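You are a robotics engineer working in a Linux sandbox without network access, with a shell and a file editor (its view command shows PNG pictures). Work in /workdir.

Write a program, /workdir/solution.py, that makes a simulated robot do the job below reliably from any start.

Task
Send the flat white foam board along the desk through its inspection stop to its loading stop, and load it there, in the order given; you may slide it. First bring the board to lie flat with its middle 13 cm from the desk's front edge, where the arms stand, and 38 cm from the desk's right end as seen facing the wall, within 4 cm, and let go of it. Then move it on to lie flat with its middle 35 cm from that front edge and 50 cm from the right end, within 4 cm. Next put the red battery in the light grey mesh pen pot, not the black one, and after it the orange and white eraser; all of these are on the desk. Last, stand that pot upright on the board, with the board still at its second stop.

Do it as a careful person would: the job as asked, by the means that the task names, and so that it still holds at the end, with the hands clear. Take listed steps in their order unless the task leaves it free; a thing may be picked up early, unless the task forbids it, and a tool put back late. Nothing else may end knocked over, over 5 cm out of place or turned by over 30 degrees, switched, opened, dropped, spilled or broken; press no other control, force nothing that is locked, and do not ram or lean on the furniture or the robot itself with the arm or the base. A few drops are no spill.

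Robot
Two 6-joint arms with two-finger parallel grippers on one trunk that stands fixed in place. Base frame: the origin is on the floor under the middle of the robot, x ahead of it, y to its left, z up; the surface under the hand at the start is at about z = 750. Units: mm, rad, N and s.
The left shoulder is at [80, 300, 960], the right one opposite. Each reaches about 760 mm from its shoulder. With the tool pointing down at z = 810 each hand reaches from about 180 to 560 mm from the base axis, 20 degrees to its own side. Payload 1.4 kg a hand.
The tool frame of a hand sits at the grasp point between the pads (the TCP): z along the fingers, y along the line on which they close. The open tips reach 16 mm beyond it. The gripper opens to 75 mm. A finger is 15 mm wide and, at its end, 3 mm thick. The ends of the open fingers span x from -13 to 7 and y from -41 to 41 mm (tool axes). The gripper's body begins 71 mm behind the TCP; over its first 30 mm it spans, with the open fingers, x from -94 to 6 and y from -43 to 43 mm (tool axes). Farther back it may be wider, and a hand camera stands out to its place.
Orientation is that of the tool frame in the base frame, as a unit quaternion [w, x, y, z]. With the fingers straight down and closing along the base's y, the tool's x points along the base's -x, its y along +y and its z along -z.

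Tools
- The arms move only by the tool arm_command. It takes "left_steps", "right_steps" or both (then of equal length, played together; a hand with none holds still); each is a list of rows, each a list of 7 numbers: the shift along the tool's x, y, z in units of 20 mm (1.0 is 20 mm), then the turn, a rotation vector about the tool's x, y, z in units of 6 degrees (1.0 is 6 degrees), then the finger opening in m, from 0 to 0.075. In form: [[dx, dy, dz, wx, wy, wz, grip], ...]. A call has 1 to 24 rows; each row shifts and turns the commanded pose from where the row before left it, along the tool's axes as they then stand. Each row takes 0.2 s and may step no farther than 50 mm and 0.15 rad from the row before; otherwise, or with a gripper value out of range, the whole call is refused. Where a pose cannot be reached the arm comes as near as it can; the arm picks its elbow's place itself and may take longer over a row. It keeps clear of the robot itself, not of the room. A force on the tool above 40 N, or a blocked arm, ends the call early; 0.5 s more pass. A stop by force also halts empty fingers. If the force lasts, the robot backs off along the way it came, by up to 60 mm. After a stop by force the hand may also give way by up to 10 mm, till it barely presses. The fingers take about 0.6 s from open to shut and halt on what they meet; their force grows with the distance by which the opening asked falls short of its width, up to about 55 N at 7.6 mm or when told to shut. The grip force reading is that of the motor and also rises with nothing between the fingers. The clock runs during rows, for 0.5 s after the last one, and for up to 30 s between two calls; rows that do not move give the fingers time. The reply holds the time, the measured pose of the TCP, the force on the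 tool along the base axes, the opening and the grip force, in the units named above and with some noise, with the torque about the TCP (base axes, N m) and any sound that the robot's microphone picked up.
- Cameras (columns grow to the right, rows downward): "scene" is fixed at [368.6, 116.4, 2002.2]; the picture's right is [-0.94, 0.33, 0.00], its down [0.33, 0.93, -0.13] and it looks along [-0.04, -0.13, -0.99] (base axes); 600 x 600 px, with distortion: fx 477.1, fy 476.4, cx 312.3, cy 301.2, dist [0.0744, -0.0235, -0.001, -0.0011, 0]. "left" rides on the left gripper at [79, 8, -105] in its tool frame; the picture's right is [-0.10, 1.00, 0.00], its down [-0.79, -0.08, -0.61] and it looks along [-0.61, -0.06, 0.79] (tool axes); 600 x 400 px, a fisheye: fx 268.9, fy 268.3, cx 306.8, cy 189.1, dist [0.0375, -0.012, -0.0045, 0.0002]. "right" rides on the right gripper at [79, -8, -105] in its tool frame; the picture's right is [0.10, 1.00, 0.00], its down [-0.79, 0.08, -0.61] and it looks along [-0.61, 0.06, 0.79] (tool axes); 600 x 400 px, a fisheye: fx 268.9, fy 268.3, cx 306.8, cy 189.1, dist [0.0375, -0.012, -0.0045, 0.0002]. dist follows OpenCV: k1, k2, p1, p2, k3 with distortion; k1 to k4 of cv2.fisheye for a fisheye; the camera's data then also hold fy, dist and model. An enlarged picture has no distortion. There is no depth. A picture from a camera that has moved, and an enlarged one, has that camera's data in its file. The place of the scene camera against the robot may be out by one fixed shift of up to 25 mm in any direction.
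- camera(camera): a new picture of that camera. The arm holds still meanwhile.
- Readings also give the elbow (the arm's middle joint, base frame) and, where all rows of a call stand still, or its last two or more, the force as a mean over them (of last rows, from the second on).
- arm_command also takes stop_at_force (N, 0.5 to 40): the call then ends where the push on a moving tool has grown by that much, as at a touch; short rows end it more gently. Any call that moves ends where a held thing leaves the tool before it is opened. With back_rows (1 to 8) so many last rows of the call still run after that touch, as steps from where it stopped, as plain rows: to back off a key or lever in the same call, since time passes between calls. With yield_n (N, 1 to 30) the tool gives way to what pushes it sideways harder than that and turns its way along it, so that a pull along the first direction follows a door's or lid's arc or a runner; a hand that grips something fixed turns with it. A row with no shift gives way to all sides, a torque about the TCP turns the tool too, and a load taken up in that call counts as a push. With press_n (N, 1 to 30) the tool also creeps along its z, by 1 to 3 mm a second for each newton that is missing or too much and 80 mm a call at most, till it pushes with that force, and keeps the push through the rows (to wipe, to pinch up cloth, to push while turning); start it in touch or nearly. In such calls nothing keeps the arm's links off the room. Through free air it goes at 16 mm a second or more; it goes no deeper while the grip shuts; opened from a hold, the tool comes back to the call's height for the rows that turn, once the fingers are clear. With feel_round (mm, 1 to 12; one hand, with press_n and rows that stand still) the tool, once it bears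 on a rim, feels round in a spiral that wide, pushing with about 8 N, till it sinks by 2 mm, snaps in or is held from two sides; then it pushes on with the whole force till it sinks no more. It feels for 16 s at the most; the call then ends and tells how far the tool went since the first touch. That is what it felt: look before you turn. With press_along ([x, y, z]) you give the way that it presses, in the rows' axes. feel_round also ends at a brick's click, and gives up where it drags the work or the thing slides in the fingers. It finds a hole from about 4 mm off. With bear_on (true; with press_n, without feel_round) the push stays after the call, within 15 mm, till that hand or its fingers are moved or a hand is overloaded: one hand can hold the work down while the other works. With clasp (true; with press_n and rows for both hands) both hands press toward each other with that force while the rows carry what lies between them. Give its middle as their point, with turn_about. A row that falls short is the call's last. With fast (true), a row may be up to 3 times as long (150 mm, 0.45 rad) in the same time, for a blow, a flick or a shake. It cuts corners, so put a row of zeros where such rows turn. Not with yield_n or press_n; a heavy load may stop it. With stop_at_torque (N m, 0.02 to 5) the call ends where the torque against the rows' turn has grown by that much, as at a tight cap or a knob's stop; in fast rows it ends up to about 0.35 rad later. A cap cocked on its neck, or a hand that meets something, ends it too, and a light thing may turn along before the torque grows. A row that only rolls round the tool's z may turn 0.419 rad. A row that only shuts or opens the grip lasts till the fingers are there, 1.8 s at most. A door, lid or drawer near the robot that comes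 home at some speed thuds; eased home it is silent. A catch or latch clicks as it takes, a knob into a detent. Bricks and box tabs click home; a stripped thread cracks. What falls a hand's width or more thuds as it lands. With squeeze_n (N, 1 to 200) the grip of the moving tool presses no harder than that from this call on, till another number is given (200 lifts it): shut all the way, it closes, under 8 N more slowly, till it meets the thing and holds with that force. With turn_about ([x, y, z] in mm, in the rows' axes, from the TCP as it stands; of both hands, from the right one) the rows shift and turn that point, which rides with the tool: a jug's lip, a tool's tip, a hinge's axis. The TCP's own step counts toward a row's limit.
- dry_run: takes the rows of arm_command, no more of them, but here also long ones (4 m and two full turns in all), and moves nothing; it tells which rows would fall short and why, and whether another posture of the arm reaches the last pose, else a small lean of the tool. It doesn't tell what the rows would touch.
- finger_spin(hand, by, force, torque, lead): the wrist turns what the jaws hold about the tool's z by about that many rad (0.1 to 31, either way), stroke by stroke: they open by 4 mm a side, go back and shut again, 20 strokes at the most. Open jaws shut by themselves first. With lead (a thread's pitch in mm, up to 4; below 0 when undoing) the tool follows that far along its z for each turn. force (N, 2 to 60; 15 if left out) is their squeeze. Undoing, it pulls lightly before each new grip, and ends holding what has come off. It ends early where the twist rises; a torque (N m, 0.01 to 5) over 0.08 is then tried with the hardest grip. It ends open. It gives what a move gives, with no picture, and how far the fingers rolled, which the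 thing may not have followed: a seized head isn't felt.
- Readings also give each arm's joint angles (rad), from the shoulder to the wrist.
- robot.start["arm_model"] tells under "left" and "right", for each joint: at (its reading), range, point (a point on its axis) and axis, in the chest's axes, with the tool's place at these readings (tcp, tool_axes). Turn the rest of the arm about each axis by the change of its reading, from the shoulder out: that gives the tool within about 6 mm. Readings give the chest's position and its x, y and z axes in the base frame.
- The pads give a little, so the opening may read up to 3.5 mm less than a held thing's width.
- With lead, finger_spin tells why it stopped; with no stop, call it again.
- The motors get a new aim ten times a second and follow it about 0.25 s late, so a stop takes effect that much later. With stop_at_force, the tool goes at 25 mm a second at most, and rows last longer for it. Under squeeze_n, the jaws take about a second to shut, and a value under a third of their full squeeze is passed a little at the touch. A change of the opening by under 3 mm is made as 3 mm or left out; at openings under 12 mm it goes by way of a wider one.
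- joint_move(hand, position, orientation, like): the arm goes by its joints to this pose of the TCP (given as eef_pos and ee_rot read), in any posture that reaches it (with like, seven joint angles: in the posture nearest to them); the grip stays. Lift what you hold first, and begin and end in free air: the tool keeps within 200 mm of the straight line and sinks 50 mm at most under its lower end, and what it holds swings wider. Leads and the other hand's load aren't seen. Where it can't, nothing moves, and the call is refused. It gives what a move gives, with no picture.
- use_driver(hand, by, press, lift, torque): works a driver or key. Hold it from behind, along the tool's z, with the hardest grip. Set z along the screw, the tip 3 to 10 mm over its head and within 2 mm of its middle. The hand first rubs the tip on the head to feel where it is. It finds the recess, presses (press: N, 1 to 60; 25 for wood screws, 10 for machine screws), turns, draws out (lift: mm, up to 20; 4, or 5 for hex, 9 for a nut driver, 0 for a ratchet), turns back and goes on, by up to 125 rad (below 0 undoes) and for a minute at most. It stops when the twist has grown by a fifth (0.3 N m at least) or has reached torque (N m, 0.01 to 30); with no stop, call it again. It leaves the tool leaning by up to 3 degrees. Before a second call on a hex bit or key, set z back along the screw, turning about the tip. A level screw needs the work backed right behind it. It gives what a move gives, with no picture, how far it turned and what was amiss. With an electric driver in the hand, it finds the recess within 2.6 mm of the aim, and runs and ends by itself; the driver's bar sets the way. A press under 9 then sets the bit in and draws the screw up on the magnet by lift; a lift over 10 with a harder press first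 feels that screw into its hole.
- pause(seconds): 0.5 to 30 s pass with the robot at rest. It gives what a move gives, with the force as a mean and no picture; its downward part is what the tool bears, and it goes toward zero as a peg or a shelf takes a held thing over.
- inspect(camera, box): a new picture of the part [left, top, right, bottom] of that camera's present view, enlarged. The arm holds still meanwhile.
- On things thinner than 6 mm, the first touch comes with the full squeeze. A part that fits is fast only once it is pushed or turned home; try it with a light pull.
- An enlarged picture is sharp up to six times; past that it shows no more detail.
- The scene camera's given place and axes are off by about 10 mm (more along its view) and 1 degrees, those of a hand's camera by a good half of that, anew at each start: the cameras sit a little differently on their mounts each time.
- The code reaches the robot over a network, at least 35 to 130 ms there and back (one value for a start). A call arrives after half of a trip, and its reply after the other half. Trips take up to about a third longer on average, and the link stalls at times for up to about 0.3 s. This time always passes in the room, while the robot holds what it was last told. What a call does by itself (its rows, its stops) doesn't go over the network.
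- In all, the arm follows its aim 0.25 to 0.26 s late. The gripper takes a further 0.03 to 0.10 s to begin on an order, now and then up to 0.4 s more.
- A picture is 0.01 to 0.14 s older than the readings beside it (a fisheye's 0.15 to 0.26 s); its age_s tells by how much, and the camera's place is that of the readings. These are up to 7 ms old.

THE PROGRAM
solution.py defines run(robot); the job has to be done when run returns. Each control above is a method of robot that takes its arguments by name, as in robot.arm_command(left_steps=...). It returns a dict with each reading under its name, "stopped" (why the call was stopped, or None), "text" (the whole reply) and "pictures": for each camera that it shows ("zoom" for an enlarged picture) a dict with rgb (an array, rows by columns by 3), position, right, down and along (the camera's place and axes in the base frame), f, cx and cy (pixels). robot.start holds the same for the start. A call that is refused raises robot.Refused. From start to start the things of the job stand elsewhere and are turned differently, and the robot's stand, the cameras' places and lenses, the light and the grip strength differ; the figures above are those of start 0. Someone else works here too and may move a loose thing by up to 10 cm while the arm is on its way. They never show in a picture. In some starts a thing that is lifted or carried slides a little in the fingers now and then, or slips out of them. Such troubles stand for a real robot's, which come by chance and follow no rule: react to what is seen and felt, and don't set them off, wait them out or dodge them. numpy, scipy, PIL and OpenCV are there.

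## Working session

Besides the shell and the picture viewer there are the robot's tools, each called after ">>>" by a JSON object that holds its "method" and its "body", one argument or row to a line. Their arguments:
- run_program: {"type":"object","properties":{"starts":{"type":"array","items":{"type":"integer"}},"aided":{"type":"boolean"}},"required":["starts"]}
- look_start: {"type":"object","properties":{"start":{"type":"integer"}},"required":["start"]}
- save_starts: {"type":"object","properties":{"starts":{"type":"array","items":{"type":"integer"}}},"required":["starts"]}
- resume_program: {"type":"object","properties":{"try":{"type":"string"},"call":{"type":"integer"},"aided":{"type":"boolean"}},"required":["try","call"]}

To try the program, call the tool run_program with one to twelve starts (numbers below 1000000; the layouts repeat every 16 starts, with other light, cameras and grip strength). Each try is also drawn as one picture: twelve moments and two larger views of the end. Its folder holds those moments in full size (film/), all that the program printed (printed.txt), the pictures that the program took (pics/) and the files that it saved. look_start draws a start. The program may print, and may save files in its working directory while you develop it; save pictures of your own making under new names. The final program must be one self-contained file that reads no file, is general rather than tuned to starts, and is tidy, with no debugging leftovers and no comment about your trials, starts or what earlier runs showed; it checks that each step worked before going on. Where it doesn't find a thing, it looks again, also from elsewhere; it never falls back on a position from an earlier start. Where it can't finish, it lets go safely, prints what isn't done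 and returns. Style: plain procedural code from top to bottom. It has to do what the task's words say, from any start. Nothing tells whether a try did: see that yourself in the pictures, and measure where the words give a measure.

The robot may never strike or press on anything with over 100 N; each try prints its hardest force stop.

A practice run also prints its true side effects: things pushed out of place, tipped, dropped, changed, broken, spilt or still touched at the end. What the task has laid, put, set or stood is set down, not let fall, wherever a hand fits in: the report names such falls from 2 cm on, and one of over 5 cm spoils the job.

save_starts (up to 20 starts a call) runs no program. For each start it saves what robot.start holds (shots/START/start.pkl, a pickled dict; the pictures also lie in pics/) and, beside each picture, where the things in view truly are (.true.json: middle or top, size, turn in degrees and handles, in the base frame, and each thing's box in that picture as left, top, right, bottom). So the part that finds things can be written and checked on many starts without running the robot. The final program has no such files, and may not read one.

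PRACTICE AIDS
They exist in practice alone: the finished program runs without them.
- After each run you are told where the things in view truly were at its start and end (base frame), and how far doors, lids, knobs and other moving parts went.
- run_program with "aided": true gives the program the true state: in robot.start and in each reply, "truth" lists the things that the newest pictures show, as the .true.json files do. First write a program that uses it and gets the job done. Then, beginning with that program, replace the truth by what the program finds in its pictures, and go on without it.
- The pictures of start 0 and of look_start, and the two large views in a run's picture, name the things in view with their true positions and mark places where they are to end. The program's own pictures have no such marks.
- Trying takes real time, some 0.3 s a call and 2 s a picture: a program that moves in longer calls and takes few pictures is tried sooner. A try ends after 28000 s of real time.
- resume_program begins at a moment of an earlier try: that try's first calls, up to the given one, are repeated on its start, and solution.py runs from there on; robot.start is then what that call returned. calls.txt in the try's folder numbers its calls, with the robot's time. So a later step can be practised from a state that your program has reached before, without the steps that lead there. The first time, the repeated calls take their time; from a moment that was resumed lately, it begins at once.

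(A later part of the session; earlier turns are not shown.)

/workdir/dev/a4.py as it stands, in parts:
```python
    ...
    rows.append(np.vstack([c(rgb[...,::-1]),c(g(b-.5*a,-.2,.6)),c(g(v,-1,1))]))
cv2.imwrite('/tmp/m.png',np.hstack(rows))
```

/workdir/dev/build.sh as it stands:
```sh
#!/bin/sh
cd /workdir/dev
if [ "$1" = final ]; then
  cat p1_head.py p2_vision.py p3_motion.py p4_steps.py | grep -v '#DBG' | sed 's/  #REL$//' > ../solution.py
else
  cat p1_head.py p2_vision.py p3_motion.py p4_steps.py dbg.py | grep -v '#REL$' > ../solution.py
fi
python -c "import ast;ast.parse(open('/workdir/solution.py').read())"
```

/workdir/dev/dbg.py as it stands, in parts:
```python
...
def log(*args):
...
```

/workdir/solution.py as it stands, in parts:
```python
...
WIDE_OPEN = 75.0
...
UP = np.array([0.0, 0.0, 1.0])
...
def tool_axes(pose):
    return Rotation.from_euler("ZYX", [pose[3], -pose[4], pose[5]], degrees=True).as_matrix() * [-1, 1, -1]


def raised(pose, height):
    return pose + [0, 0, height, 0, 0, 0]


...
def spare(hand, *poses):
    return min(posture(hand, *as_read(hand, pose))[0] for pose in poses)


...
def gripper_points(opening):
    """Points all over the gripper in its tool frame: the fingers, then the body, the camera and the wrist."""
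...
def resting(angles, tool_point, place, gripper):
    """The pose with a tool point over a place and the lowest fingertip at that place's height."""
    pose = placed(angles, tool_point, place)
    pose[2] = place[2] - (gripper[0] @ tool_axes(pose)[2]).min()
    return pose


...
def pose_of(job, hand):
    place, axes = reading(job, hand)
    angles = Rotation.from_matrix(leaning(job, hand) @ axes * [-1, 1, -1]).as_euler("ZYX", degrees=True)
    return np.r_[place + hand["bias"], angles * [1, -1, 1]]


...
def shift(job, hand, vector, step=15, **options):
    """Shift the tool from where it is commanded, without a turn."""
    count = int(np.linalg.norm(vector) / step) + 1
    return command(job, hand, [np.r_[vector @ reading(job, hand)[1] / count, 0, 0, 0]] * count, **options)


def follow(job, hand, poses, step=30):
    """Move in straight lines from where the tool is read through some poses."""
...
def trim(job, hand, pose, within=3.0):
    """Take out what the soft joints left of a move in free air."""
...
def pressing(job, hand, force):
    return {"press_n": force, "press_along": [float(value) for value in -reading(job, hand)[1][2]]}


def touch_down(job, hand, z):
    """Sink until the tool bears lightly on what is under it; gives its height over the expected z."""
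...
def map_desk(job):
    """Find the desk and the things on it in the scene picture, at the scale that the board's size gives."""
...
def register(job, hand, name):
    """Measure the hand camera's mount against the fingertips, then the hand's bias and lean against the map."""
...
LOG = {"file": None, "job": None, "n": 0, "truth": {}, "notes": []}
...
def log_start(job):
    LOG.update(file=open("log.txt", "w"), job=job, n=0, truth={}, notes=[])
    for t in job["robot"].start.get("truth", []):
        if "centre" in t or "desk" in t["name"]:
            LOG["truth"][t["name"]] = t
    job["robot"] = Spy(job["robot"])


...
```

```bash
cd /workdir/runs; cat > /workdir/dev/lg.sh <<'E'
#!/bin/sh
# lg.sh RUN FROM_PATTERN N
grep -v PIC /workdir/runs/$1/log.txt | sed "s/np.float64//g; s/np.int64//g; s/array//g; s/'//g; s/  */ /g; s/\[ /[/g; s/ \]/]/g" | cut -c1-${4:-165} | grep -m1 -A${3:-30} -E "$2"
E
chmod +x /workdir/dev/lg.sh; for s in 1 2 13; do echo == $s; ../dev/lg.sh 012_start$s "register right" 1;  ../dev/lg.sh 012_start$s "board off loading" 17; done
```

```text
== 1
 22.5 register right bias [-41.6 -14.6 19.] lean [3.9 -3.2 0.] 1.61
 22.5 register right bias [-41.5 -14.4 19.] lean [4. -3.3 0.] 1.61
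 94.0 board off loading stop 254.39
 94.0 plan board {hand: right, opening: (0), pose: ([369.9, -269.4, 793.8, 15.4, 43. , 0.]), way: ([225.8, 117.1, 0.]), cost: (18.6)}
 98.2 mv 54 r 14 [376.8 -266.5 946.1 6. 0.4 -0.1] F [-8.7 -1.5 -2.2] o 0.00 
 99.1 mv 55 r 1 [380.1 -266.4 940.8 6.3 -0. -0.1] F [-1.1 0.2 -0.4] o 0.00 
 99.1 find board [384.6 -268.4 750.] 68.33 score 0.66 err [6.6 1.5] true [403.0, -248.0, 764.0] y-112.0 t0
 99.1 confirm board offset [4.1 -1.9 0.] turned False
 101.4 mv 57 r 7 [374. -270. 820.5 16.6 43.3 -1.] F [-0.4 1.1 3.5] o 0.00 
 102.2 mv 58 r 1 [369. -270.1 816.2 16. 42.5 -0.4] F [0.8 0.2 1.4] o 0.00 
 104.0 mv 59 r 6 [368. -269.6 799.8 16. 42.5 -0.4] F [-0.5 -0.8 2.2] o 0.00 [press_n] 
 105.8 mv 60 r 6 [372. -269.2 793.9 16.1 43.3 -0.7] F [-0.8 -1.1 5.4] o 0.00 [press_n] 
 107.7 mv 61 r 6 [374.3 -269.3 791.7 16.2 43.9 -0.7] F [-1.1 -0.8 5.6] o 0.00 [press_n] 
 109.5 mv 62 r 6 [375.6 -269.3 791.6 16.3 44.2 -0.9] F [-2.5 -0.3 6.1] o 0.00 [press_n] 
 109.5 board touch -2.16
 113.5 mv 63 r 17 [603.7 -147.8 778.4 15.3 46.7 1.3] F [-7.2 -2.1 5.2] o 0.00 [press_n] 
 115.0 mv 64 r 5 [590.9 -151.7 802.5 15.4 41.6 1.] F [-3.4 -1.2 -2.6] o 0.00 
 120.5 mv 65 r 29 [227.8 -607.2 946.9 -61.2 16.8 0.9] F [2.5 -2.3 -1.1] o 0.00 
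 122.1 mv 66 r 29 [111.2 -594.7 951.1 -80.2 10.2 0.7] F [1.1 -2. -0.5] o 0.00 
 122.1 find board [479.2 -225.8 750.] 67.58 score 0.49 err [1.7 2.1] true [502.0, -205.0, 764.0] y-112.0 t0
== 2
 22.7 register right bias [-6.1 1.9 -1.1] lean [0.3 3. 0.7] 2.88
 22.7 register right bias [-5.9 2. -1.] lean [0.3 3. 0.6] 2.89
 97.5 board off loading stop 256.34
 97.5 plan board {hand: right, opening: (0), pose: ([387.6, -142.4, 793.8, 26.9, 43. , 0.]), way: ([225. , 122.8, 0.]), cost: (18.6)}
 102.8 mv 51 r 20 [413.5 -131.1 943. 24.8 -4.6 -0.2] F [-7.1 -3.5 -2.5] o 0.00 
 102.8 find board [398.3 -135.1 750.] 99.88 score 0.67 err [2.9 2.5] true [402.0, -146.0, 764.0] y99.0 t0
 102.8 confirm board offset [0.9 2.3 0.] turned False
 105.1 mv 53 r 8 [389.7 -141.1 820.8 27.3 43.2 -0.2] F [-0.2 1.2 3.3] o 0.00 
 105.9 mv 54 r 1 [386.5 -142.8 816.8 27.1 42.7 0.] F [0.3 -0.1 1.3] o 0.00 
 107.6 mv 55 r 6 [388.1 -142.1 801.7 27.1 43.2 0.] F [-2.4 -0.3 3.1] o 0.00 [press_n] 
 109.3 mv 56 r 6 [391.9 -140.4 798.4 27.3 44.2 -0.2] F [-2. 0. 6.3] o 0.00 [press_n] 
 111.1 mv 57 r 6 [393.4 -139.8 798.6 27.2 44.8 -0.1] F [-1.9 -1.1 5.8] o 0.00 [press_n] 
 111.1 board touch 4.84
 114.4 mv 58 r 18 [542.5 -64.5 771.4 27.3 43.9 -0.5] F [-2.3 -0.4 0.3] o 0.00 [press_n] stopped in row 14 (right hand): the force on the tool passed its limit at 40 
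 115.9 mv 59 r 5 [538.9 -66.7 820.3 27.3 42.8 -0.5] F [0.1 -0.9 -2.7] o 0.00 
 121.3 mv 60 r 30 [263.4 -591.9 944.5 -55. 17.6 0.9] F [3.6 -4.7 0.] o 0.00 
 123.0 mv 61 r 30 [114.7 -596.8 950.5 -79.7 9.9 0.8] F [2.1 -4.1 1.5] o 0.00 
 123.0 find board [468.5 -140.5 750.] 242.97 score 0.13 err [40. -17.5] true [435.0, -132.0, 764.0] y100.0 t0
 123.0 find board [429.2 -124.6 750.] 100.32 score 0.59 err [0.9 -1.2] true [435.0, -132.0, 764.0] y100.0 t0
 123.0 find board [430.1 -122.6 750.] 100.01 score 0.60 err [1.8 0.8] true [435.0, -132.0, 764.0] y100.0 t0
== 13
 22.3 register right bias [15.7 -16.3 2.3] lean [-1.4 2.7 2.3] 1.77
 22.3 register right bias [15.6 -16.4 2.3] lean [-1.4 2.7 2.3] 1.78
 73.2 board off loading stop 252.46
 73.2 plan board {hand: right, opening: (0), pose: ([412.9, -167.1, 793.8, 23.6, 43. , 0.]), way: ([222.7, 118.8, 0.]), cost: (18.6)}
 78.7 mv 37 r 20 [438.7 -157.8 941.8 20.6 -4.2 -0.2] F [-2.9 -0.8 -0.4] o 0.00 
 78.7 find board [420.9 -158.8 750.] 98.61 score 0.71 err [-0.6 2.1] true [408.0, -146.0, 764.0] y-80.0 t0
 78.7 confirm board offset [-2. 3.9 0.] turned False
 81.1 mv 39 r 8 [414.5 -166.6 822.1 23.4 43.1 0.3] F [0.5 0.1 3.7] o 0.00 
 81.9 mv 40 r 1 [410.6 -167.4 816.4 23.8 42.3 0.] F [0.2 0.6 2.3] o 0.00 
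 82.7 mv 41 r 1 [411.8 -167.3 817.1 24.2 42.7 -0.3] F [-2.8 -0.9 2.8] o 0.00 
 84.5 mv 42 r 6 [413.7 -166.6 803. 24.3 43.3 -0.3] F [-0.3 0.3 3.] o 0.00 [press_n] 
 86.3 mv 43 r 6 [417.3 -164.8 799.5 24.3 44.3 -0.3] F [-0.6 -0.8 4.3] o 0.00 [press_n] 
 88.2 mv 44 r 6 [420.1 -163.3 798.4 24.2 45.3 -0.3] F [-2.5 -1.8 6.3] o 0.00 [press_n] 
 88.2 board touch 4.64
 91.3 mv 45 r 17 [562.5 -90.9 772.2 24.6 44.1 -1.] F [-1.5 -1. 1.9] o 0.00 [press_n] stopped in row 13 (right hand): the force on the tool passed its limit at 40 N (
 92.9 mv 46 r 5 [557.5 -94.2 820.8 24.5 42.9 -1.] F [0.2 -1. -2.6] o 0.00 
 98.3 mv 47 r 30 [260.3 -596.8 943.5 -56. 17.9 0.7] F [4.8 -4.5 2.1] o 0.00 
 100.1 mv 48 r 30 [114.9 -596.4 947. -80.1 9.7 0.7] F [2. -5.7 2.2] o 0.00 
 100.1 find board [505.5 -144.6 750.] 97.24 score 0.16 err [64.6 7.7] true [427.0, -136.0, 764.0] y-81.0 t0
 100.1 find board [441.7 -152.8 750.] 98.64 score 0.77 err [1. -1.5] true [427.0, -136.0, 764.0] y-81.0 t0
```

```bash
cd /workdir/dev; cat > drags.py <<'E'
import sys,re,glob,numpy as np
np.set_printoptions(precision=0,suppress=True)
for f in sys.argv[1:]:
    L=open(f+'/log.txt').read().split('\n'); last=None; pend=None; out=[]
    for l in L:
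        m=re.search(r'find board.*true \[([-\d.]+), ([-\d.]+)',l)
        if m:
            p=np.array(m.groups(),float)
            if pend and pend.get('t'): out.append(f"p{pend['p']:.0f} {np.linalg.norm(pend['w']):.0f}->{(p-last)@pend['w']/np.linalg.norm(pend['w']):.0f}"); pend=None
            last=p
        m=re.search(r"plan board.*'pose': array\(\[(.*?)\]\), 'way': array\(\[(.*?)\]",l)
        if m: pend={'p':eval(m[1])[4],'w':np.array(eval(m[2])[:2])}
        if 'board touch' in l: pend['t']=1
    print(f[-8:],' | '.join(out))
E
python drags.py ../runs/011_start0 ../runs/012_start*; ./lg.sh 012_start3 "board off loading" 40 | grep -v "find board"; sed -n 1,40p e2.py
```

```text
1_start0 p25 137->141 | p25 16->20 | p25 246->247
2_start1 p25 240->251 | p25 51->77 | p25 26->21 | p43 254->108 | p43 148->36 | p43 110->9 | p43 101->59 | p43 41->0
_start13 p25 183->125 | p25 67->64 | p43 252->21 | p43 231->11 | p43 220->5 | p43 214->14 | p43 201->16
2_start2 p25 108->72 | p25 36->55 | p25 20->14 | p43 256->36 | p43 220->28 | p43 198->13 | p43 183->8 | p43 176->41
2_start3 p25 115->143 | p25 34->28 | p43 254->68 | p43 185->71 | p43 113->97
2_start4 p25 215->215 | p25 18->12 | p43 255->101 | p43 153->31 | p43 122->4 | p43 117->101
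2_start5 p25 118->117 | p43 251->69 | p43 181->40 | p43 140->4 | p43 136->59 | p43 77->3
2_start6 p25 241->240 | p32 261->255
2_start7 p25 231->314 | p25 86->104 | p25 26->21 | p43 255->26 | p43 236->4 | p43 229->64 | p43 164->20 | p43 143->8
 75.6 board off loading stop 253.76
 75.6 plan board {hand: right, opening: (0), pose: ([404.9, -176.5, 793.8, 22.6, 43. , 0.]), way: ([226.7, 114.1, 0.]), cost: (18.6)}
 80.5 mv 41 r 18 [416.7 -175.4 944.2 19.4 0.7 0.8] F [-0.1 -0.5 0.] o 0.00 
 81.2 mv 42 r 1 [415.2 -173.4 940.7 20.1 -0.2 -0.3] F [-2.8 -1.6 -0.7] o 0.00 
 81.2 confirm board offset [-0.1 1.9 0.] turned False
 83.4 mv 44 r 7 [407.4 -174.8 820.9 22.3 43. -0.7] F [0.4 0.8 3.6] o 0.00 
 84.1 mv 45 r 1 [403.3 -177.4 817.1 22.9 42.8 -0.3] F [0.8 -0.1 3.1] o 0.00 
 85.8 mv 46 r 6 [403.6 -177.6 799.5 23. 42.8 -0.3] F [-0.2 0.1 3.] o 0.00 [press_n] 
 87.6 mv 47 r 6 [407.1 -176.3 791.7 23.1 43.6 -0.5] F [-0.1 0.8 3.2] o 0.00 [press_n] 
 89.3 mv 48 r 6 [411. -175.5 789.4 23.2 44.7 -0.7] F [-1.4 0.5 6.6] o 0.00 [press_n] 
 91.1 mv 49 r 6 [413. -174.8 789.1 23.3 45.2 -0.6] F [-0.8 -0.2 6.8] o 0.00 [press_n] 
 91.1 board touch -4.66
 94.7 mv 50 r 17 [600.4 -83.9 772.4 23.2 45.6 -0.4] F [1.1 1. -0.3] o 0.00 [press_n] stopped in row 16 (right hand): the force on the tool passed its limit at 40 N (
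 96.3 mv 51 r 5 [595.5 -85.6 820.1 23. 44.1 -0.2] F [0.7 0.4 -1.8] o 0.00 
 101.6 mv 52 r 32 [304.3 -595.6 941.4 -50.8 20.2 0.8] F [3.4 -3.2 0.3] o 0.00 
 103.8 mv 53 r 32 [117.4 -597.9 947.2 -79.6 9.9 0.9] F [1.4 -4.9 1.3] o 0.00 
 103.8 board off loading stop 184.86
 103.8 plan board {hand: right, opening: (0), pose: ([469.6, -151.5, 793.8, 22.6, 43. , 0.]), way: ([162. , 89.1, 0.]), cost: (18.6)}
 109.0 mv 55 r 21 [463.6 -151.6 943.2 19.7 5.3 0.] F [-10.8 -4.2 -3.1] o 0.00 
 109.0 confirm board offset [0.1 0.9 0.] turned False
 111.1 mv 57 r 7 [472.8 -150.6 822.6 22.6 43.1 -0.5] F [0. 1.2 1.9] o 0.00 
 111.9 mv 58 r 1 [468. -151.8 816.6 22.7 42.6 -0.6] F [-0.2 0.1 3.2] o 0.00 
 113.6 mv 59 r 6 [468.3 -152.3 799.4 22.7 42.6 -0.6] F [0.3 0.1 3.5] o 0.00 [press_n] 
 115.4 mv 60 r 6 [472.3 -151. 795.7 22.8 43.9 -0.6] F [-2.2 0.4 6.4] o 0.00 [press_n] 
 117.1 mv 61 r 6 [474.5 -150.2 794.4 22.9 44.5 -0.8] F [-2. 0.6 5.] o 0.00 [press_n] 
 117.1 board touch 0.60
 120.3 mv 62 r 13 [648.7 -58.5 790.6 22.9 48.3 -0.4] F [-9.8 -4.7 5.] o 0.00 [press_n] 
 121.0 mv 63 r 1 [644.3 -58.8 791.3 23.2 49.7 -0.6] F [7.4 2.1 2.7] o 0.00 [press_n] 
 122.6 mv 64 r 5 [617.5 -68. 801.8 22.8 40.8 0.1] F [-0.1 -1.7 -2.7] o 0.00 
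 127.9 mv 65 r 33 [324.9 -592.8 940.5 -48.9 20.2 1.3] F [2.2 -1.2 -0.3] o 0.00 
 130.3 mv 66 r 33 [112.4 -594.4 945.9 -80.3 9.6 1.5] F [0.8 -5.2 0.5] o 0.00 
 130.3 board off loading stop 113.52
 130.3 plan board {hand: right, opening: (0), pose: ([535.3, -122.6, 793.8, 22.6, 43. , 0.]), way: ([96.2, 60.2, 0.]), cost: (18.6)}
 135.9 mv 68 r 23 [496.9 -134.4 934.6 20.9 15. 0.1] F [-9.4 -3.3 -2.7] o 0.00 
 135.9 confirm board offset [1. -0.1 0.] turned False
 137.8 mv 70 r 6 [538.5 -119.8 825.2 22.4 43.7 -0.9] F [-0.3 1.3 2.5] o 0.00 
def run(robot):
    S.robot = robot; S.last = robot.start
    T = {t['name']: np.array(t['centre']) for t in robot.start['truth'] if 'centre' in t} if isinstance(robot.start['truth'], list) else None
    if T is None: print(robot.start['truth'])
    c = (T['pen pot'] + T['eraser'] + T['aa battery']) / 3
    move('right', [250, -500, 950], tool_rot(-45, 0), 75)
    move('left', [400, 300, 960], tool_rot(0, 0), 75)
    out = []
    for yaw, pitch, d, z in [(0, 0, 0, 930), (0, -15, 0, 930), (40, -10, 0, 930), (-40, -10, 0, 930), (-80, -10, 0, 930), (80, -10, 0, 930), (0, 15, -60, 930), (0, 0, -30, 880), (0, -10, 0, 1000), (0, 0, 0, 930)]:
        p = np.r_[c[:2] + d * np.array([np.cos(np.radians(yaw)), np.sin(np.radians(yaw))]), z]
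        move('left', p, tool_rot(yaw, pitch), 75); show('left')
        r = robot.camera(camera='left')
        out.append(dict(pic=r['pictures']['left'], truth=r['truth'], p=pose('left')[0], R=pose('left')[1], q=S.last['left_joint angles']))
    pickle.dump(out, open('views.pkl', 'wb'))
```

```bash
cd /workdir/dev; for s in 13 2 7 3; do echo == $s; ./lg.sh 012_start$s "board off insp" 22 | grep -E "plan|touch|press_n|confirm|board off" | head -12; done
```

```text
== 13
 27.5 board off inspection stop 183.18
 27.5 plan board {hand: right, opening: (0), pose: ([453.9, -338.7, 795. , -5.6, 25. , 0.]), way: ([-37. , 179.4, 0.]), cost: (0.0)}
 31.9 confirm board offset [0.5 3.2 0.] turned False
 35.7 mv 15 r 6 [455.6 -339.7 804. -5.8 24.7 0.3] F [4.2 -0.3 0.1] o 0.00 [press_n] 
 37.5 mv 16 r 6 [456.1 -339. 798.9 -5.7 25. 0.2] F [-1.2 -0.3 5.5] o 0.00 [press_n] 
 39.3 mv 17 r 6 [456.4 -339.2 797.5 -5.7 25.1 0.2] F [-0.7 -0.8 6.] o 0.00 [press_n] 
 39.3 board touch 2.47
 42.5 mv 18 r 13 [441.2 -165.6 795. -6.2 29.8 -2.4] F [-1. -4.6 7.] o 0.00 [press_n] 
 43.6 mv 19 r 2 [427.7 -152.6 795.5 -6.8 30.6 -0.9] F [4.1 -0.6 5.6] o 0.00 [press_n] 
 50.4 board off inspection stop 67.30
 50.4 plan board {hand: right, opening: (0), pose: ([392.7, -225. , 795. , 21. , 25. , 0.]), way: ([24.5, 62.7, 0.]), cost: (0.0)}
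 55.9 confirm board offset [-1.3 1. 0.] turned False
== 2
 28.9 board off inspection stop 108.08
 28.9 plan board {hand: right, opening: (0), pose: ([502.1, -163.6, 795. , 17.1, 25. , 0.]), way: ([-105.1, 25. , 0.]), cost: (0.0)}
 34.7 confirm board offset [3.7 -4.7 0.] turned False
 40.6 mv 18 r 6 [506.4 -163.4 814.9 17.1 26.5 0.1] F [3.8 1.7 0.3] o 0.00 [press_n] 
 42.4 mv 19 r 6 [506.9 -163.4 799.9 17.1 26.5 0.1] F [-0.9 0.5 3.4] o 0.00 [press_n] 
 44.1 mv 20 r 6 [507.1 -162.9 797.6 17.1 26.5 0.1] F [-1.9 0.2 4.5] o 0.00 [press_n] 
 45.9 mv 21 r 6 [507.5 -162.9 796.6 17.2 26.9 -0.1] F [-1.3 -0.6 5.7] o 0.00 [press_n] 
 45.9 board touch 1.54
 48.0 mv 22 r 8 [444.1 -132. 794.1 16.8 36. -1.5] F [4.3 -0.6 6.] o 0.00 [press_n] 
 49.2 mv 23 r 3 [401. -131.1 794.2 16.5 36.3 0.] F [6.2 1.3 3.8] o 0.00 [press_n] 
 55.5 board off inspection stop 36.03
 55.5 plan board {hand: right, opening: (0), pose: ([433.1, -141.4, 795. , 23. , 25. , 0.]), way: ([-36. , 2.2, 0.]), cost: (0.0)}
== 7
 27.3 board off inspection stop 231.04
 27.3 plan board {hand: right, opening: (0), pose: ([443.1, -344.7, 795. , -6.6, 25. , 0.]), way: ([-44. , 226.8, 0.]), cost: (0.0)}
 31.6 confirm board offset [-0.8 -0.2 0.] turned False
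 36.1 mv 16 r 6 [442.2 -344.3 803.4 -6.6 24.8 -0.] F [-0.1 -0.5 1.6] o 0.00 [press_n] 
 37.9 mv 17 r 6 [442.8 -345. 799.4 -6.8 24.9 0.] F [-0.6 0.2 4.3] o 0.00 [press_n] 
 39.7 mv 18 r 6 [443.3 -346.7 797.1 -6.8 25. -0.2] F [-1.2 0.2 5.6] o 0.00 [press_n] 
 41.5 mv 19 r 6 [445.6 -348. 794. -6.9 25.7 -0.2] F [-1.1 0. 5.8] o 0.00 [press_n] 
 41.5 board touch -0.99
 45.2 mv 20 r 16 [424.2 -121.6 793. -8. 32.1 -0.7] F [-2.1 -4.7 8.9] o 0.00 [press_n] 
 46.2 mv 21 r 2 [409.2 -112.7 794. -8.9 33. 0.8] F [5. 2.1 4.8] o 0.00 [press_n] 
 53.9 board off inspection stop 85.78
 53.9 plan board {hand: right, opening: (0), pose: ([414.4, -38.1, 795. , 36.5, 25. , 0.]), way: ([-14. , -84.6, 0.]), cost: (0.0)}
== 3
 28.7 board off inspection stop 114.51
 28.7 plan board {hand: right, opening: (0), pose: ([511.3, -236.1, 795. , 8.1, 25. , 0.]), way: ([-97.8, 59.6, 0.]), cost: (0.0)}
 34.3 confirm board offset [2.6 -1. 0.] turned False
 40.3 mv 19 r 6 [516. -236.5 807.2 8.3 25.6 -0.2] F [0. 0.5 1.3] o 0.00 [press_n] 
 42.1 mv 20 r 6 [516.7 -236.3 793.8 8.3 25.9 -0.2] F [0. -0.6 2.8] o 0.00 [press_n] 
 43.8 mv 21 r 6 [517.8 -236.5 791.1 8.3 26.1 -0.2] F [1.1 0.7 5.4] o 0.00 [press_n] 
 45.6 mv 22 r 6 [518. -236.3 790.6 8.3 26.1 -0.2] F [-1.5 -0.3 4.7] o 0.00 [press_n] 
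 45.6 board touch -4.48
 47.7 mv 23 r 8 [464.4 -179.6 790.3 7.5 35.1 -0.7] F [5.2 -3.1 6.8] o 0.00 [press_n] 
 48.9 mv 24 r 3 [419.6 -168.1 790.6 6.8 35.2 1.5] F [5.7 -1.3 5.1] o 0.00 [press_n] 
 55.2 board off inspection stop 33.82
 55.2 plan board {hand: right, opening: (0), pose: ([380.1, -175.2, 795. , 19.1, 25. , 0.]), way: ([33.7, -2.5, 0.]), cost: (0.0)}
```

```bash
cd /workdir/dev; ./build.sh; cat >> ../solution.py <<'E'


def run(robot):
    start = robot.start
    hands = [{"name": name, "base": np.array(start["chest position"]) + [*start["arm_model"][name]["point"][0][:2], 0],
              "bias": np.zeros(3), "lean": np.zeros(3), "mount": np.zeros(3), "grip": WIDE_OPEN, "parked": False}
             for name in ("left", "right")]
    job = {"robot": robot, "reply": start, "hands": hands, "map": {}, "scene_shift": np.zeros(3)}
    log_start(job)
    map_desk(job); hand = hands[1]; register(job, hand, "board")
    B = lambda: np.array(LOG["truth"]["foam lid"]["centre"])
    off = job["map"]["board"]["at"] - B() * [1, 1, 0] - UP * 750
    hand["grip"] = 0
    out = open("exp.txt", "w")
    for pitch, force in ((0, 2), (10, 2), (18, 2), (25, 2), (32, 2), (18, 6), (25, 6)):
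        pose = resting((0, pitch, 0), UP * 16, B() + off + UP * 14, gripper_points(0))
        if spare(hand, pose) < 25: pose[0] -= 50
        follow(job, hand, [raised(pose, 40)]); trim(job, hand, raised(pose, 15))
        touch_down(job, hand, pose[2])
        line = f"p{pitch} f{force}:"
        for v in ([0, 70, 0], [-50, 0, 0], [0, -70, 0], [50, 0, 0]):
            b0, p0 = B(), pose_of(job, hand)
            shift(job, hand, np.array(v, float), **pressing(job, hand, force))
            p1 = pose_of(job, hand)
            tip = lambda p: p[:3] + tool_axes(p) @ [6, 0, 16]
            line += f" {(tip(p1) - tip(p0))[:2].round()}{(B() - b0)[:2]} p{p1[4]:.0f} F{job['reply']['right_wrist_force'][2]:.0f}"
        b0 = B(); shift(job, hand, UP * 50); line += f" lift {(B() - b0)[:2]}"
        out.write(line + "\n"); out.flush()
E
```

```text
(no output)
```

>>> {"method": "run_program", "body": {
  "starts": [13,4,1],
  "aided": true
}}

```text
start 13: the program ran to its end; ended at 117 s after 80 calls; force stops 0; side effects: none; picture: runs/013_start13/film.png
truly, at the start (base frame, mm): foam lid middle [448.0, -321.0, 764.0], turned -82.0 degrees; desk front strip top [415.0, 75.0, 750.0], turned -90.0 degrees; wide desk top top [720.0, 30.0, 750.0], turned -90.0 degrees; aa battery middle [525.0, 344.0, 757.0], turned 94.0 degrees; pen pot top [447.0, 278.0, 754.0], turned 89.0 degrees; eraser middle [340.0, 187.0, 756.0], turned 168.0 degrees; pen pot middle [447.0, 278.0, 799.0], turned 89.0 degrees; sponge middle [650.0, -380.0, 766.0]; water bowl middle [710.0, 340.0, 812.0], turned -90.0 degrees; upholstery brush middle [717.0, -355.0, 770.0], turned -90.0 degrees; paper scrap middle [775.0, -300.0, 753.0], turned -90.0 degrees; paper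 scrap middle [775.0, -390.0, 753.0], turned 10.0 degrees; paper scrap middle [810.0, -335.0, 754.0], turned -40.0 degrees; paper scrap middle [800.0, -440.0, 754.0], turned 60.0 degrees
truly, at the end (base frame, mm): foam lid middle [374.0, -239.0, 764.0], turned -79.0 degrees; desk front strip top [415.0, 75.0, 750.0], turned -90.0 degrees; wide desk top top [720.0, 30.0, 750.0], turned -90.0 degrees; aa battery middle [525.0, 344.0, 757.0], turned 94.0 degrees; pen pot top [447.0, 278.0, 754.0], turned 89.0 degrees; eraser middle [340.0, 187.0, 756.0], turned 168.0 degrees; pen pot middle [447.0, 278.0, 799.0], turned 89.0 degrees; sponge middle [650.0, -380.0, 766.0]; upholstery brush middle [717.0, -355.0, 770.0], turned -90.0 degrees; paper scrap middle [775.0, -300.0, 753.0], turned -90.0 degrees; paper scrap middle [775.0, -390.0, 753.0], turned 10.0 degrees

start 4: the program ran to its end; ended at 114 s after 76 calls; force stops 0; side effects: none; picture: runs/013_start4/film.png
truly, at the start (base frame, mm): foam lid middle [434.0, -406.0, 764.0], turned 6.0 degrees; desk front strip top [415.0, 25.0, 750.0], turned -90.0 degrees; wide desk top top [720.0, -20.0, 750.0], turned -90.0 degrees; aa battery middle [324.0, 275.0, 757.0], turned 76.0 degrees; pen pot top [487.0, 164.0, 754.0], turned -125.0 degrees; eraser middle [550.0, 292.0, 756.0], turned 75.0 degrees; pen pot middle [487.0, 164.0, 799.0], turned -125.0 degrees; sponge middle [650.0, -430.0, 766.0]; water bowl middle [710.0, 290.0, 812.0], turned -90.0 degrees; upholstery brush middle [717.0, -405.0, 770.0], turned -90.0 degrees; white dry wipe middle [690.0, 614.0, 752.0], its own corners [[585.0, 689.0, 751.0], [587.0, 689.0, 752.0], [786.0, 699.0, 751.0], [782.0, 700.0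, 751.0]], 52% lying open
truly, at the end (base frame, mm): foam lid middle [337.0, -357.0, 764.0], turned 10.0 degrees; desk front strip top [415.0, 25.0, 750.0], turned -90.0 degrees; wide desk top top [720.0, -20.0, 750.0], turned -90.0 degrees; aa battery middle [324.0, 275.0, 757.0], turned 76.0 degrees; pen pot top [487.0, 164.0, 754.0], turned -125.0 degrees; eraser middle [550.0, 292.0, 756.0], turned 75.0 degrees; pen pot middle [487.0, 164.0, 799.0], turned -125.0 degrees; sponge middle [650.0, -430.0, 766.0]; upholstery brush middle [717.0, -405.0, 770.0], turned -90.0 degrees

start 1: the program ran to its end; ended at 106 s after 76 calls; force stops 0; side effects: none; picture: runs/013_start1/film.png
truly, at the start (base frame, mm): foam lid middle [391.0, -486.0, 764.0], turned -112.0 degrees; desk front strip top [415.0, -25.0, 750.0], turned -90.0 degrees; wide desk top top [720.0, -70.0, 750.0], turned -90.0 degrees; aa battery middle [391.0, 154.0, 757.0], turned 6.0 degrees; pen pot top [370.0, 55.0, 754.0], turned 47.0 degrees; eraser middle [292.0, 175.0, 756.0], turned 80.0 degrees; pen pot middle [370.0, 55.0, 799.0], turned 47.0 degrees; water bowl middle [710.0, 240.0, 812.0], turned -90.0 degrees; white dry wipe middle [690.0, 564.0, 752.0], its own corners [[585.0, 639.0, 751.0], [587.0, 639.0, 752.0], [786.0, 649.0, 751.0], [782.0, 650.0, 751.0]], 52% lying open; sponge middle [650.0, -480.0, 766.0]
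truly, at the end (base frame, mm): foam lid middle [340.0, -337.0, 764.0], turned -104.0 degrees; desk front strip top [415.0, -25.0, 750.0], turned -90.0 degrees; wide desk top top [720.0, -70.0, 750.0], turned -90.0 degrees; aa battery middle [391.0, 154.0, 757.0], turned 6.0 degrees; pen pot top [370.0, 55.0, 754.0], turned 47.0 degrees; eraser middle [292.0, 175.0, 756.0], turned 80.0 degrees; pen pot middle [370.0, 55.0, 799.0], turned 47.0 degrees; sponge middle [650.0, -480.0, 766.0]; upholstery brush middle [717.0, -455.0, 770.0], turned -90.0 degrees
```

```bash
cd /workdir/runs; for d in 013_start*; do echo $d; grep "register right" $d/log.txt | tail -1; sed 's/\.//g; s/  */ /g; s/\[ /[/g' $d/exp.txt; done
```

```text
013_start1
  11.6 register right bias [-39.9 -16.7  19.3] lean [ 3.7 -2.9  0.2] 1.62
p0 f2: [3 58][3 57] p1 F7 [-28 4][-25 6] p5 F6 [-25 -50][-27 -49] p-0 F7 [35 -5][34 -8] p-2 F5 lift [3 0]
p10 f2: [8 55][8 52] p12 F6 [-30 8][-29 9] p16 F5 [-22 -50][-23 -49] p12 F8 [23 -4][22 -6] p7 F6 lift [1 0]
p18 f2: [15 54][16 53] p22 F6 [-36 8][-35 9] p24 F3 [-16 -52][-16 -51] p21 F8 [15 -1][13 -3] p14 F9 lift [1 0]
p25 f2: [16 57][16 56] p29 F4 [-21 4][-20 5] p32 F3 [-4 -5][-3 -3] p31 F7 [3 2][0 0] p22 F18 lift [4 0]
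p32 f2: [14 61][15 59] p36 F-0 [-18 5][-17 5] p38 F1 [-2 -12][-1 -10] p38 F6 [37 -2][36 -4] p35 F8 lift [-3 1]
p18 f6: [14 56][15 55] p22 F7 [-24 8][-23 9] p27 F6 [-6 -51][-8 -49] p26 F12 [2 1][0 0] p16 F19 lift [1 -4]
p25 f6: [18 64][19 64] p29 F6 [-30 4][-29 4] p33 F2 [-1 -57][-2 -55] p33 F9 [3 1][1 0] p23 F23 lift [1 -2]
013_start13
  12.0 register right bias [ 16.3 -16.    2.9] lean [-1.2  3.   2.4] 1.66
p0 f2: [-1 61][-1 57] p-0 F6 [-24 6][-23 6] p5 F5 [-15 -56][-15 -48] p2 F6 [22 -5][21 -6] p-3 F6 lift [3 -1]
p10 f2: [2 62][2 58] p11 F6 [-27 7][-26 7] p15 F4 [-6 -53][-7 -45] p14 F6 [1 -0][1 0] p5 F10 lift [8 -7]
p18 f2: [6 65][7 61] p19 F4 [-31 8][-30 7] p23 F2 [-2 -57][-3 -49] p23 F7 [2 -0][1 0] p13 F14 lift [6 -5]
p25 f2: [6 65][7 59] p27 F4 [-29 11][-28 11] p30 F3 [3 -59][3 -51] p32 F4 [3 -1][0 0] p22 F20 lift [4 -6]
p32 f2: [8 67][10 61] p34 F4 [-31 11][-29 10] p37 F4 [8 -62][6 -53] p39 F4 [37 -8][37 -8] p37 F10 lift [-16 -5]
p18 f6: [9 60][10 54] p20 F7 [-24 14][-23 12] p25 F5 [1 -49][0 -40] p25 F10 [2 -1][1 0] p16 F20 lift [2 -12]
p25 f6: [11 62][12 57] p28 F6 [-31 15][-28 14] p32 F5 [9 -53][7 -44] p34 F8 [3 -2][1 -1] p25 F26 lift [2 -11]
013_start4
  11.8 register right bias [-12.2 -18.1  14.8] lean [-3.5  0.   4.8] 1.59
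p0 f2: [1 56][0 52] p-0 F5 [-26 7][-25 7] p4 F5 [-22 -53][-22 -47] p1 F8 [29 -6][28 -9] p-3 F6 lift [2 0]
p10 f2: [5 54][4 49] p10 F6 [-24 8][-23 9] p15 F6 [-18 -53][-17 -46] p13 F8 [12 -2][10 -5] p5 F7 lift [2 -1]
p18 f2: [13 55][12 50] p19 F6 [-31 10][-30 11] p23 F4 [-13 -55][-12 -50] p22 F8 [2 2][1 0] p13 F12 lift [6 -4]
p25 f2: [15 58][15 54] p27 F5 [-35 8][-34 10] p30 F3 [-8 -60][-7 -55] p31 F8 [3 1][1 0] p21 F15 lift [2 -1]
p32 f2: [14 63][14 58] p33 F6 [-24 5][-23 6] p36 F1 [-5 -61][-3 -55] p38 F9 [30 -6][28 -9] p33 F9 lift [-3 0]
p18 f6: [13 54][13 50] p19 F8 [-22 10][-20 10] p25 F5 [-7 -51][-6 -44] p26 F13 [2 -0][0 0] p16 F19 lift [0 -3]
p25 f6: [15 64][16 60] p27 F7 [-25 6][-25 6] p31 F5 [-3 -58][-2 -52] p33 F8 [3 0][1 0] p23 F22 lift [0 -2]
```

```bash
cd /workdir/dev; for s in 3 4 6; do echo == $s; grep -E "register|mount|desk \[" ../runs/012_start$s/log.txt | sed -n '1p;2p;4p;5p;7p' | sed 's/  */ /g'; ./lg.sh 012_start$s "DONE bring the board to its load" 300 150 | grep -E "plan|touch|confirm|dip|pinch|in pot|stopped|find" | sed -E 's/find (\w+) \[[^]]*\] [-0-9.]+ score/find \1/; s/\[[-0-9. ]+\] (\[[-0-9. ]+\] err)/\1/; s/opening: //; s/ turned False//; s/ true.*//' | paste -sd'|' | sed -E 's/\| ?[0-9]+\.[0-9] /|/g'; done
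```

```text
== 3
 6.6 desk [ 285.6 -554. 750. ] -0.69 [83.6 93.8] shift [-0.2 0.3 2. ] [415.0, 25.0, 750.0]
 12.3 mount left [-3.2 2.1 1.6] 0.84
 12.3 register left bias [15.7 25.7 4.7] lean [ 0.8 -1.6 2.7] 2.45
 22.6 mount right [-3.6 -6.4 0.2] 0.79
 22.6 register right bias [12.4 19.8 4.7] lean [ 0.9 -3.6 3.6] 2.54
 155.9 find pot 0.79 [0. 0. 0.] err [2.7 4.9]|find battery 0.87 err [2.5 10.4]|plan battery {hand: left, (44.5), pose: ([351.6, 432. , 767.5, 388.2, -15. , 0.]), room: (55.6), reach: (66.3), cost: (3.2)}|find battery 0.86 err [1. 4.4]|confirm battery offset [-1.6 -6. 0.]|find battery 0.84 err [4.1 11.3]|confirm battery offset [1.6 1. 0.]|item touch 7.26 width 12.90 xy [-1.8 0.7]|plan pot {hand: left, (0), pose: ([427.1, 177.6, 835.9, -18.4, 28. , 0.]), cost: (4.8)}|find pot 0.84 [0.2 0.1 0.] err [2.2 12.8]|confirm pot offset [-0.4 7.9 3.5]|find pot 0.76 [0.2 0.6 0.] err [1.6 7.6]|confirm pot offset [-1.1 2.7 -0.2]|dip [1. -2.9 0.6 -0. -0.1 0.1]|in pot battery [514, 6]|find pot 0.78 [0. 0. 0.] err [2.5 4.7]|find eraser 0.87 err [1.7 6.3]|plan eraser {hand: left, (52.0), pose: ([358. , 276.6, 767.5, 372.3, -15. , 0.]), room: (26.0), reach: (72.7), cost: (3.0)}|find eraser 0.73 err [0.9 0.8]|confirm eraser offset [-0.8 -5.5 0.]|find eraser 0.72 err [2.6 6.3]|confirm eraser offset [0.9 0.1 0.]|item touch 3.43 width 20.90 xy [-2. 1.3]|plan pot {hand: left, (0), pose: ([425.7, 177.8, 835.9, -18.5, 28. , 0.]), cost: (4.8)}|find pot 0.81 [-0.3 0. 0.] err [3.9 7.5]|confirm pot offset [1.5 2.8 1.1]|find pot 0.72 [-0.1 0.4 0.] err [2.3 7.9]|confirm pot offset [-0.2 3.2 -0.3]|dip [1.1 1.3 0.1 0.1 0. 0.]|in pot eraser [283, 958]|find board 0.90 err [5.1 0.9]|find pot 0.74 [0. 0. 0.] err [3. 5.1]|plan pot {hand: right, (46), pose: ([462.7, 151.5, 834.7, 51.8, 48. , 0.]),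 put: ([645.1, -107. , 862.7, 21.7, 48. , 0.]), place: ([63|find pot 0.74 [0.3 0.1 0.] err [6.4 -3.1]|confirm pot offset [3.3 -8.2 7.6]|find pot 0.59 [0.3 1.2 0.] err [3.8 3.5]|confirm pot offset [0.7 -1.6 2.1]|pinch [2.5 3.2 0.4 -0. 0.3 -0.3]|pot touch -1.20|find board 0.90 err [5.3 1.]|find pot 0.43 [0. 0. 0.] err [5.3 -1.5]
== 4
 7.0 desk [ 279.3 -587.3 750. ] -0.62 [85.5 91.6] shift [ 0.8 -0.3 -6.9] [415.0, 25.0, 750.0]
 13.2 mount left [-1.3 0.3 -2.9] 0.80
 13.2 register left bias [ 6.3 -11.4 1.5] lean [-0.7 1.4 -0.8] 2.71
 22.9 mount right [1.2 4.8 2. ] 0.56
 22.9 register right bias [-10.6 -16.8 15. ] lean [-3.1 0.2 4.9] 1.56
 188.2 find pot 0.89 [0. 0. 0.] err [1. 1.2]|find battery 0.76 err [1.4 2.8]|plan battery {hand: left, (44.5), pose: ([333.8, 264.3, 767.5, 255.1, -15. , 0.]), room: (55.6), reach: (77.2), cost: (2.8)}|find battery 0.84 err [-2.6 -0.9]|confirm battery offset [-4.1 -3.6 0.]|find battery 0.89 err [2. 1.5]|confirm battery offset [0.6 -1.4 0.]|item touch 0.50 width 13.30 xy [-3.6 3.4]|plan pot {hand: left, (0), pose: ([487.5, 153.3, 835.9, -18.9, 28. , 0.]), cost: (4.2)}|find pot 0.88 [0.3 0.5 0.] err [3. 6.]|confirm pot offset [2. 4.8 4.5]|find pot 0.77 [0.3 0.9 0.] err [1.7 3.]|confirm pot offset [0.7 1.8 0.5]|dip [-0.6 -2.4 -0. 0.1 -0.1 0.]|in pot battery [338, 14]|find pot 0.87 [0. 0. 0.] err [1.3 0.3]|find eraser 0.67 err [1.1 -1.8]|plan eraser {hand: left, (40.0), pose: ([557.8, 277. , 771. , 99. , -25. , -9.]), room: (4.4), reach: (82.4), cost: (66.3)}|find eraser 0.75 err [-1.5 1.1]|confirm eraser offset [-2.5 2.9 0.]|find eraser 0.78 err [1.9 0.5]|confirm eraser offset [0.9 2.2 0.]|item touch -4.10 width 21.40 xy [-0.6 -1.3]|plan pot {hand: left, (0), pose: ([486.7, 153.1, 836.6, -19. , 22. , 0.]), cost: (0.9)}|find pot 0.76 [0.2 0.4 0.]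 err [1.5 -6.2]|confirm pot offset [0.2 -6.5 0.2]|find pot 0.81 [0.5 0.7 0.] err [2.2 -0.3]|confirm pot offset [1. -0.7 -0.3]|dip [-1.3 -0.1 1.8 0.1 -0.2 0.]|in pot eraser [444, 734]|find board 0.84 err [2.7 -0.2]|find pot 0.80 [0. 0. 0.] err [1.2 0.5]|plan pot {hand: right, (46), pose: ([515.4, 117.4, 834.7, 30.8, 48. , 0.]), put: ([636.1, -140.6, 862.7, 19. , 48. , 0.]), place: ([62|find pot 0.76 [0.6 1.7 0.] err [-2.6 2.5]|confirm pot offset [-3.8 2.1 4.6]|find pot 0.60 [-0.5 0.3 0.] err [1.9 -1.9]|confirm pot offset [0.6 -2.4 3.7]|mv 159 r 5 [512.1 117.6 880.1 31.1 47.3 -0.8] F [-4.7 -5.9 -1.6] o 46.20 [stop_at_force] stopped in row 1 (right hand): the force on the tool c|mv 160 r 5 [511.8 117.3 876.9 31.6 47.2 -0.9] F [-3. -3.2 -0.7] o 46.20 [stop_at_force] stopped in row 3 (right hand): the force on the tool ch|mv 161 r 5 [511.6 117.2 876.6 31.5 47.2 -0.7] F [-8.5 -9.3 -0.9] o 46.20 [stop_at_force] stopped in row 2 (right hand): the force on the tool c|pinch [-3.8 -0.2 41.9 0.7 -0.8 -0.7]|find board 0.84 err [2.6 -0.2]|find pot 0.80 [0. 0. 0.] err [1.3 0.6]|plan pot {hand: right, (46), pose: ([515.5, 117.5, 834.7, 30.8, 48. , 0.]), put: ([636. , -140.6, 862.7, 19. , 48. , 0.]), place: ([62|find pot 0.76 [0.4 2.2 0.] err [-1. 1.3]|confirm pot offset [-2.3 0.7 -4.8]|find pot 0.57 [0.1 2.1 0.] err [1.9 -2.1]|confirm pot offset [0.6 -2.7 5.6]|pinch [2.4 2.5 0.7 -0.5 1. 0.8]|pot touch -3.20|find board 0.84 err [2.7 -1.1]|find pot 0.51 [0. 0. 0.] err [2.1 0.6]
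== 6
 6.7 desk [ 237.2 -579.7 750. ] 0.68 [67.3 69.4] shift [2.8 2.6 9.2] [365.0, 25.0, 750.0]
 12.5 mount left [ -1.1 1.2 -11.5] 0.85
 12.5 register left bias [ 1.7 -8.3 -3.3] lean [-2. -1.6 -0.3] 2.28
 20.6 mount right [-0.6 -0.1 -4.6] 0.49
 20.6 register right bias [ 6.1 -3.1 4.1] lean [ 0.4 -1.4 -1.7] 1.53
 78.4 find pot 0.91 [0. 0. 0.] err [1.1 -4.3]|find battery 0.80 err [0.4 -6.9]|plan battery {hand: left, (44.5), pose: ([460.5, 452.4, 766.6, 400. , -5. , 0.]), room: (51.9), reach: (23.6), cost: (8.3)}|find battery 0.78 err [8.3 -0.4]|confirm battery offset [7.8 6.6 0.]|find battery 0.82 err [1.2 -7.3]|confirm battery offset [0.8 -0.4 0.]|item touch -1.43 width 13.20 xy [-4.8 4.9]|plan pot {hand: left, (0), pose: ([324.9, 131.1, 835.4, -32.5, 34. , 0.]), cost: (11.7)}|find pot 0.84 [-0.3 0.4 0.] err [-6.7 -11.1]|confirm pot offset [-7.7 -6.9 -1.9]|find pot 0.72 [0. 0.6 0.] err [1.7 -4.3]|confirm pot offset [0.6 -0.1 -0.5]|dip [-0.9 -0.6 3.8 0.3 -0.3 0.]|in pot battery [0, 0]|find pot 0.91 [0. 0. 0.] err [1.3 -4.4]|in pot battery [128, 0]|find pot 0.91 [0. 0. 0.] err [1.3 -4.4]|find eraser 0.65 err [3.1 -7.6]|plan eraser {hand: left, (52.0), pose: ([267.1, 256.1, 767.5, 353.6, -15. , 0.]), room: (30.4), reach: (90.9), cost: (14.1)}|find eraser 0.76 err [1.4 -2.1]|confirm eraser offset [-1.8 5.5 0.]|find eraser 0.75 err [2.6 -7.5]|confirm eraser offset [-0.5 0.1 0.]|item touch 0.87 width 21.20 xy [-0.3 1.7]|plan pot {hand: left, (0), pose: ([324.5, 131.3, 835.9, -32.6, 28. , 0.]), cost: (4.0)}|find pot 0.80 [-0.3 0.2 0.] err [2.4 -9.9]|confirm pot offset [1.3 -5.5 0.7]|find pot 0.71 [-0.2 0.4 0.] err [1.4 -3.5]|confirm pot offset [0.2 0.9 -1.]|dip [-0.5 -0.5 0.9 -0. -0.2 0.1]|in pot eraser [3, 288]|find board 0.75 err [1. -2.6]|find pot 0.88 [0. 0. 0.] err [0.7 -4.1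]|plan pot {hand: right, (46), pose: ([296.5, 142.8, 835.7, 57.7, 30. , 0.]), put: ([545.1, -52.5, 863.7, 38.4, 30. , 0.]), place: ([572|find pot 0.81 [0.9 0. 0.] err [10.3 3.1]|confirm pot offset [9.4 7.3 11.4]|find pot 0.70 [0.2 1. 0.] err [-2.5 -9.3]|confirm pot offset [-3.1 -5.3 -0.7]|pinch [0.9 3.9 -1. -0.2 1.5 0.3]|pot touch -5.00|find board 0.75 err [0.3 -2.1]|find pot 0.43 [0. 0. 0.] err [9.3 -1.8]
```

```bash
cd /workdir/dev; grep -B1 -E "in pot" ../runs/012_start6/log.txt ../runs/012_start4/log.txt | grep PIC; ls ../runs/012_start6/pics | grep png | tr '\n' ' '; cat > pics.py <<'E'
import sys,pickle,cv2,numpy as np
cols,w=int(sys.argv[1]),int(sys.argv[2]); ims=[]
for a in sys.argv[3:]:
    run,ns=a.split(':')
    for n in ns.split(','):
        im=pickle.load(open(f'../runs/{run}/v{int(n):03d}.pkl','rb'))['pic']['rgb'][...,::-1].copy()
        im=cv2.resize(im,(w,im.shape[0]*w//im.shape[1]),interpolation=cv2.INTER_AREA); cv2.putText(im,f'{run}:{n}',(3,14),0,.45,(0,255,255),1); ims.append(im)
rows=[]
for i in range(0,len(ims),cols):
    r=ims[i:i+cols]; H=max(x.shape[0] for x in r); r=np.hstack([np.pad(x,((0,H-x.shape[0]),(0,0),(0,0))) for x in r]); rows.append(np.pad(r,((0,0),(0,cols*w-r.shape[1]),(0,0))))
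cv2.imwrite('/tmp/m.png',np.vstack(rows))
E
grep PIC ../runs/012_start6/log.txt | awk '{print $3 $5}' | tr '\n' ' '
```

```text
../runs/012_start6/log.txt- 111.1 PIC 67 {'camera': 'left'}
../runs/012_start6/log.txt- 115.5 PIC 70 {'camera': 'scene', 'box': [309, 266, 407, 364]}
../runs/012_start6/log.txt- 146.6 PIC 94 {'camera': 'left'}
../runs/012_start4/log.txt- 225.0 PIC 119 {'camera': 'left'}
../runs/012_start4/log.txt- 269.5 PIC 147 {'camera': 'left'}
000_left.png 000_right.png 000_scene.png 004_scene.png 005_zoom.png 008_left.png 012_right.png 015_zoom.png 018_right.png 031_zoom.png 032_zoom.png 035_right.png 053_zoom.png 054_zoom.png 055_zoom.png 060_left.png 063_left.png 073_left.png 076_left.png 084_left.png 087_zoom.png 088_zoom.png 089_zoom.png 090_zoom.png 094_left.png 096_left.png 105_left.png 109_left.png 116_left.png 118_zoom.png 119_zoom.png 123_right.png 126_right.png 148_zoom.png 149_zoom.png 3'scene'} 4'scene', 6'left'} 9'right'} 11'scene', 14'right'} 24'scene', 25'scene', 27'right'} 41'scene', 42'scene', 43'scene', 47'left'} 50'left'} 58'left'} 60'left'} 67'left'} 69'scene', 70'scene', 71'scene', 72'scene', 75'left'} 77'left'} 85'left'} 88'left'} 94'left'} 96'scene', 97'scene', 100'right'} 103'right'} 122'scene', 123'scene', 
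```

```bash
cd /workdir/dev; python pics.py 4 330 012_start6:60,67,88,94,70,123,3,9 012_start4:119,147 012_start6:100,103
```

```text
(no output)
```

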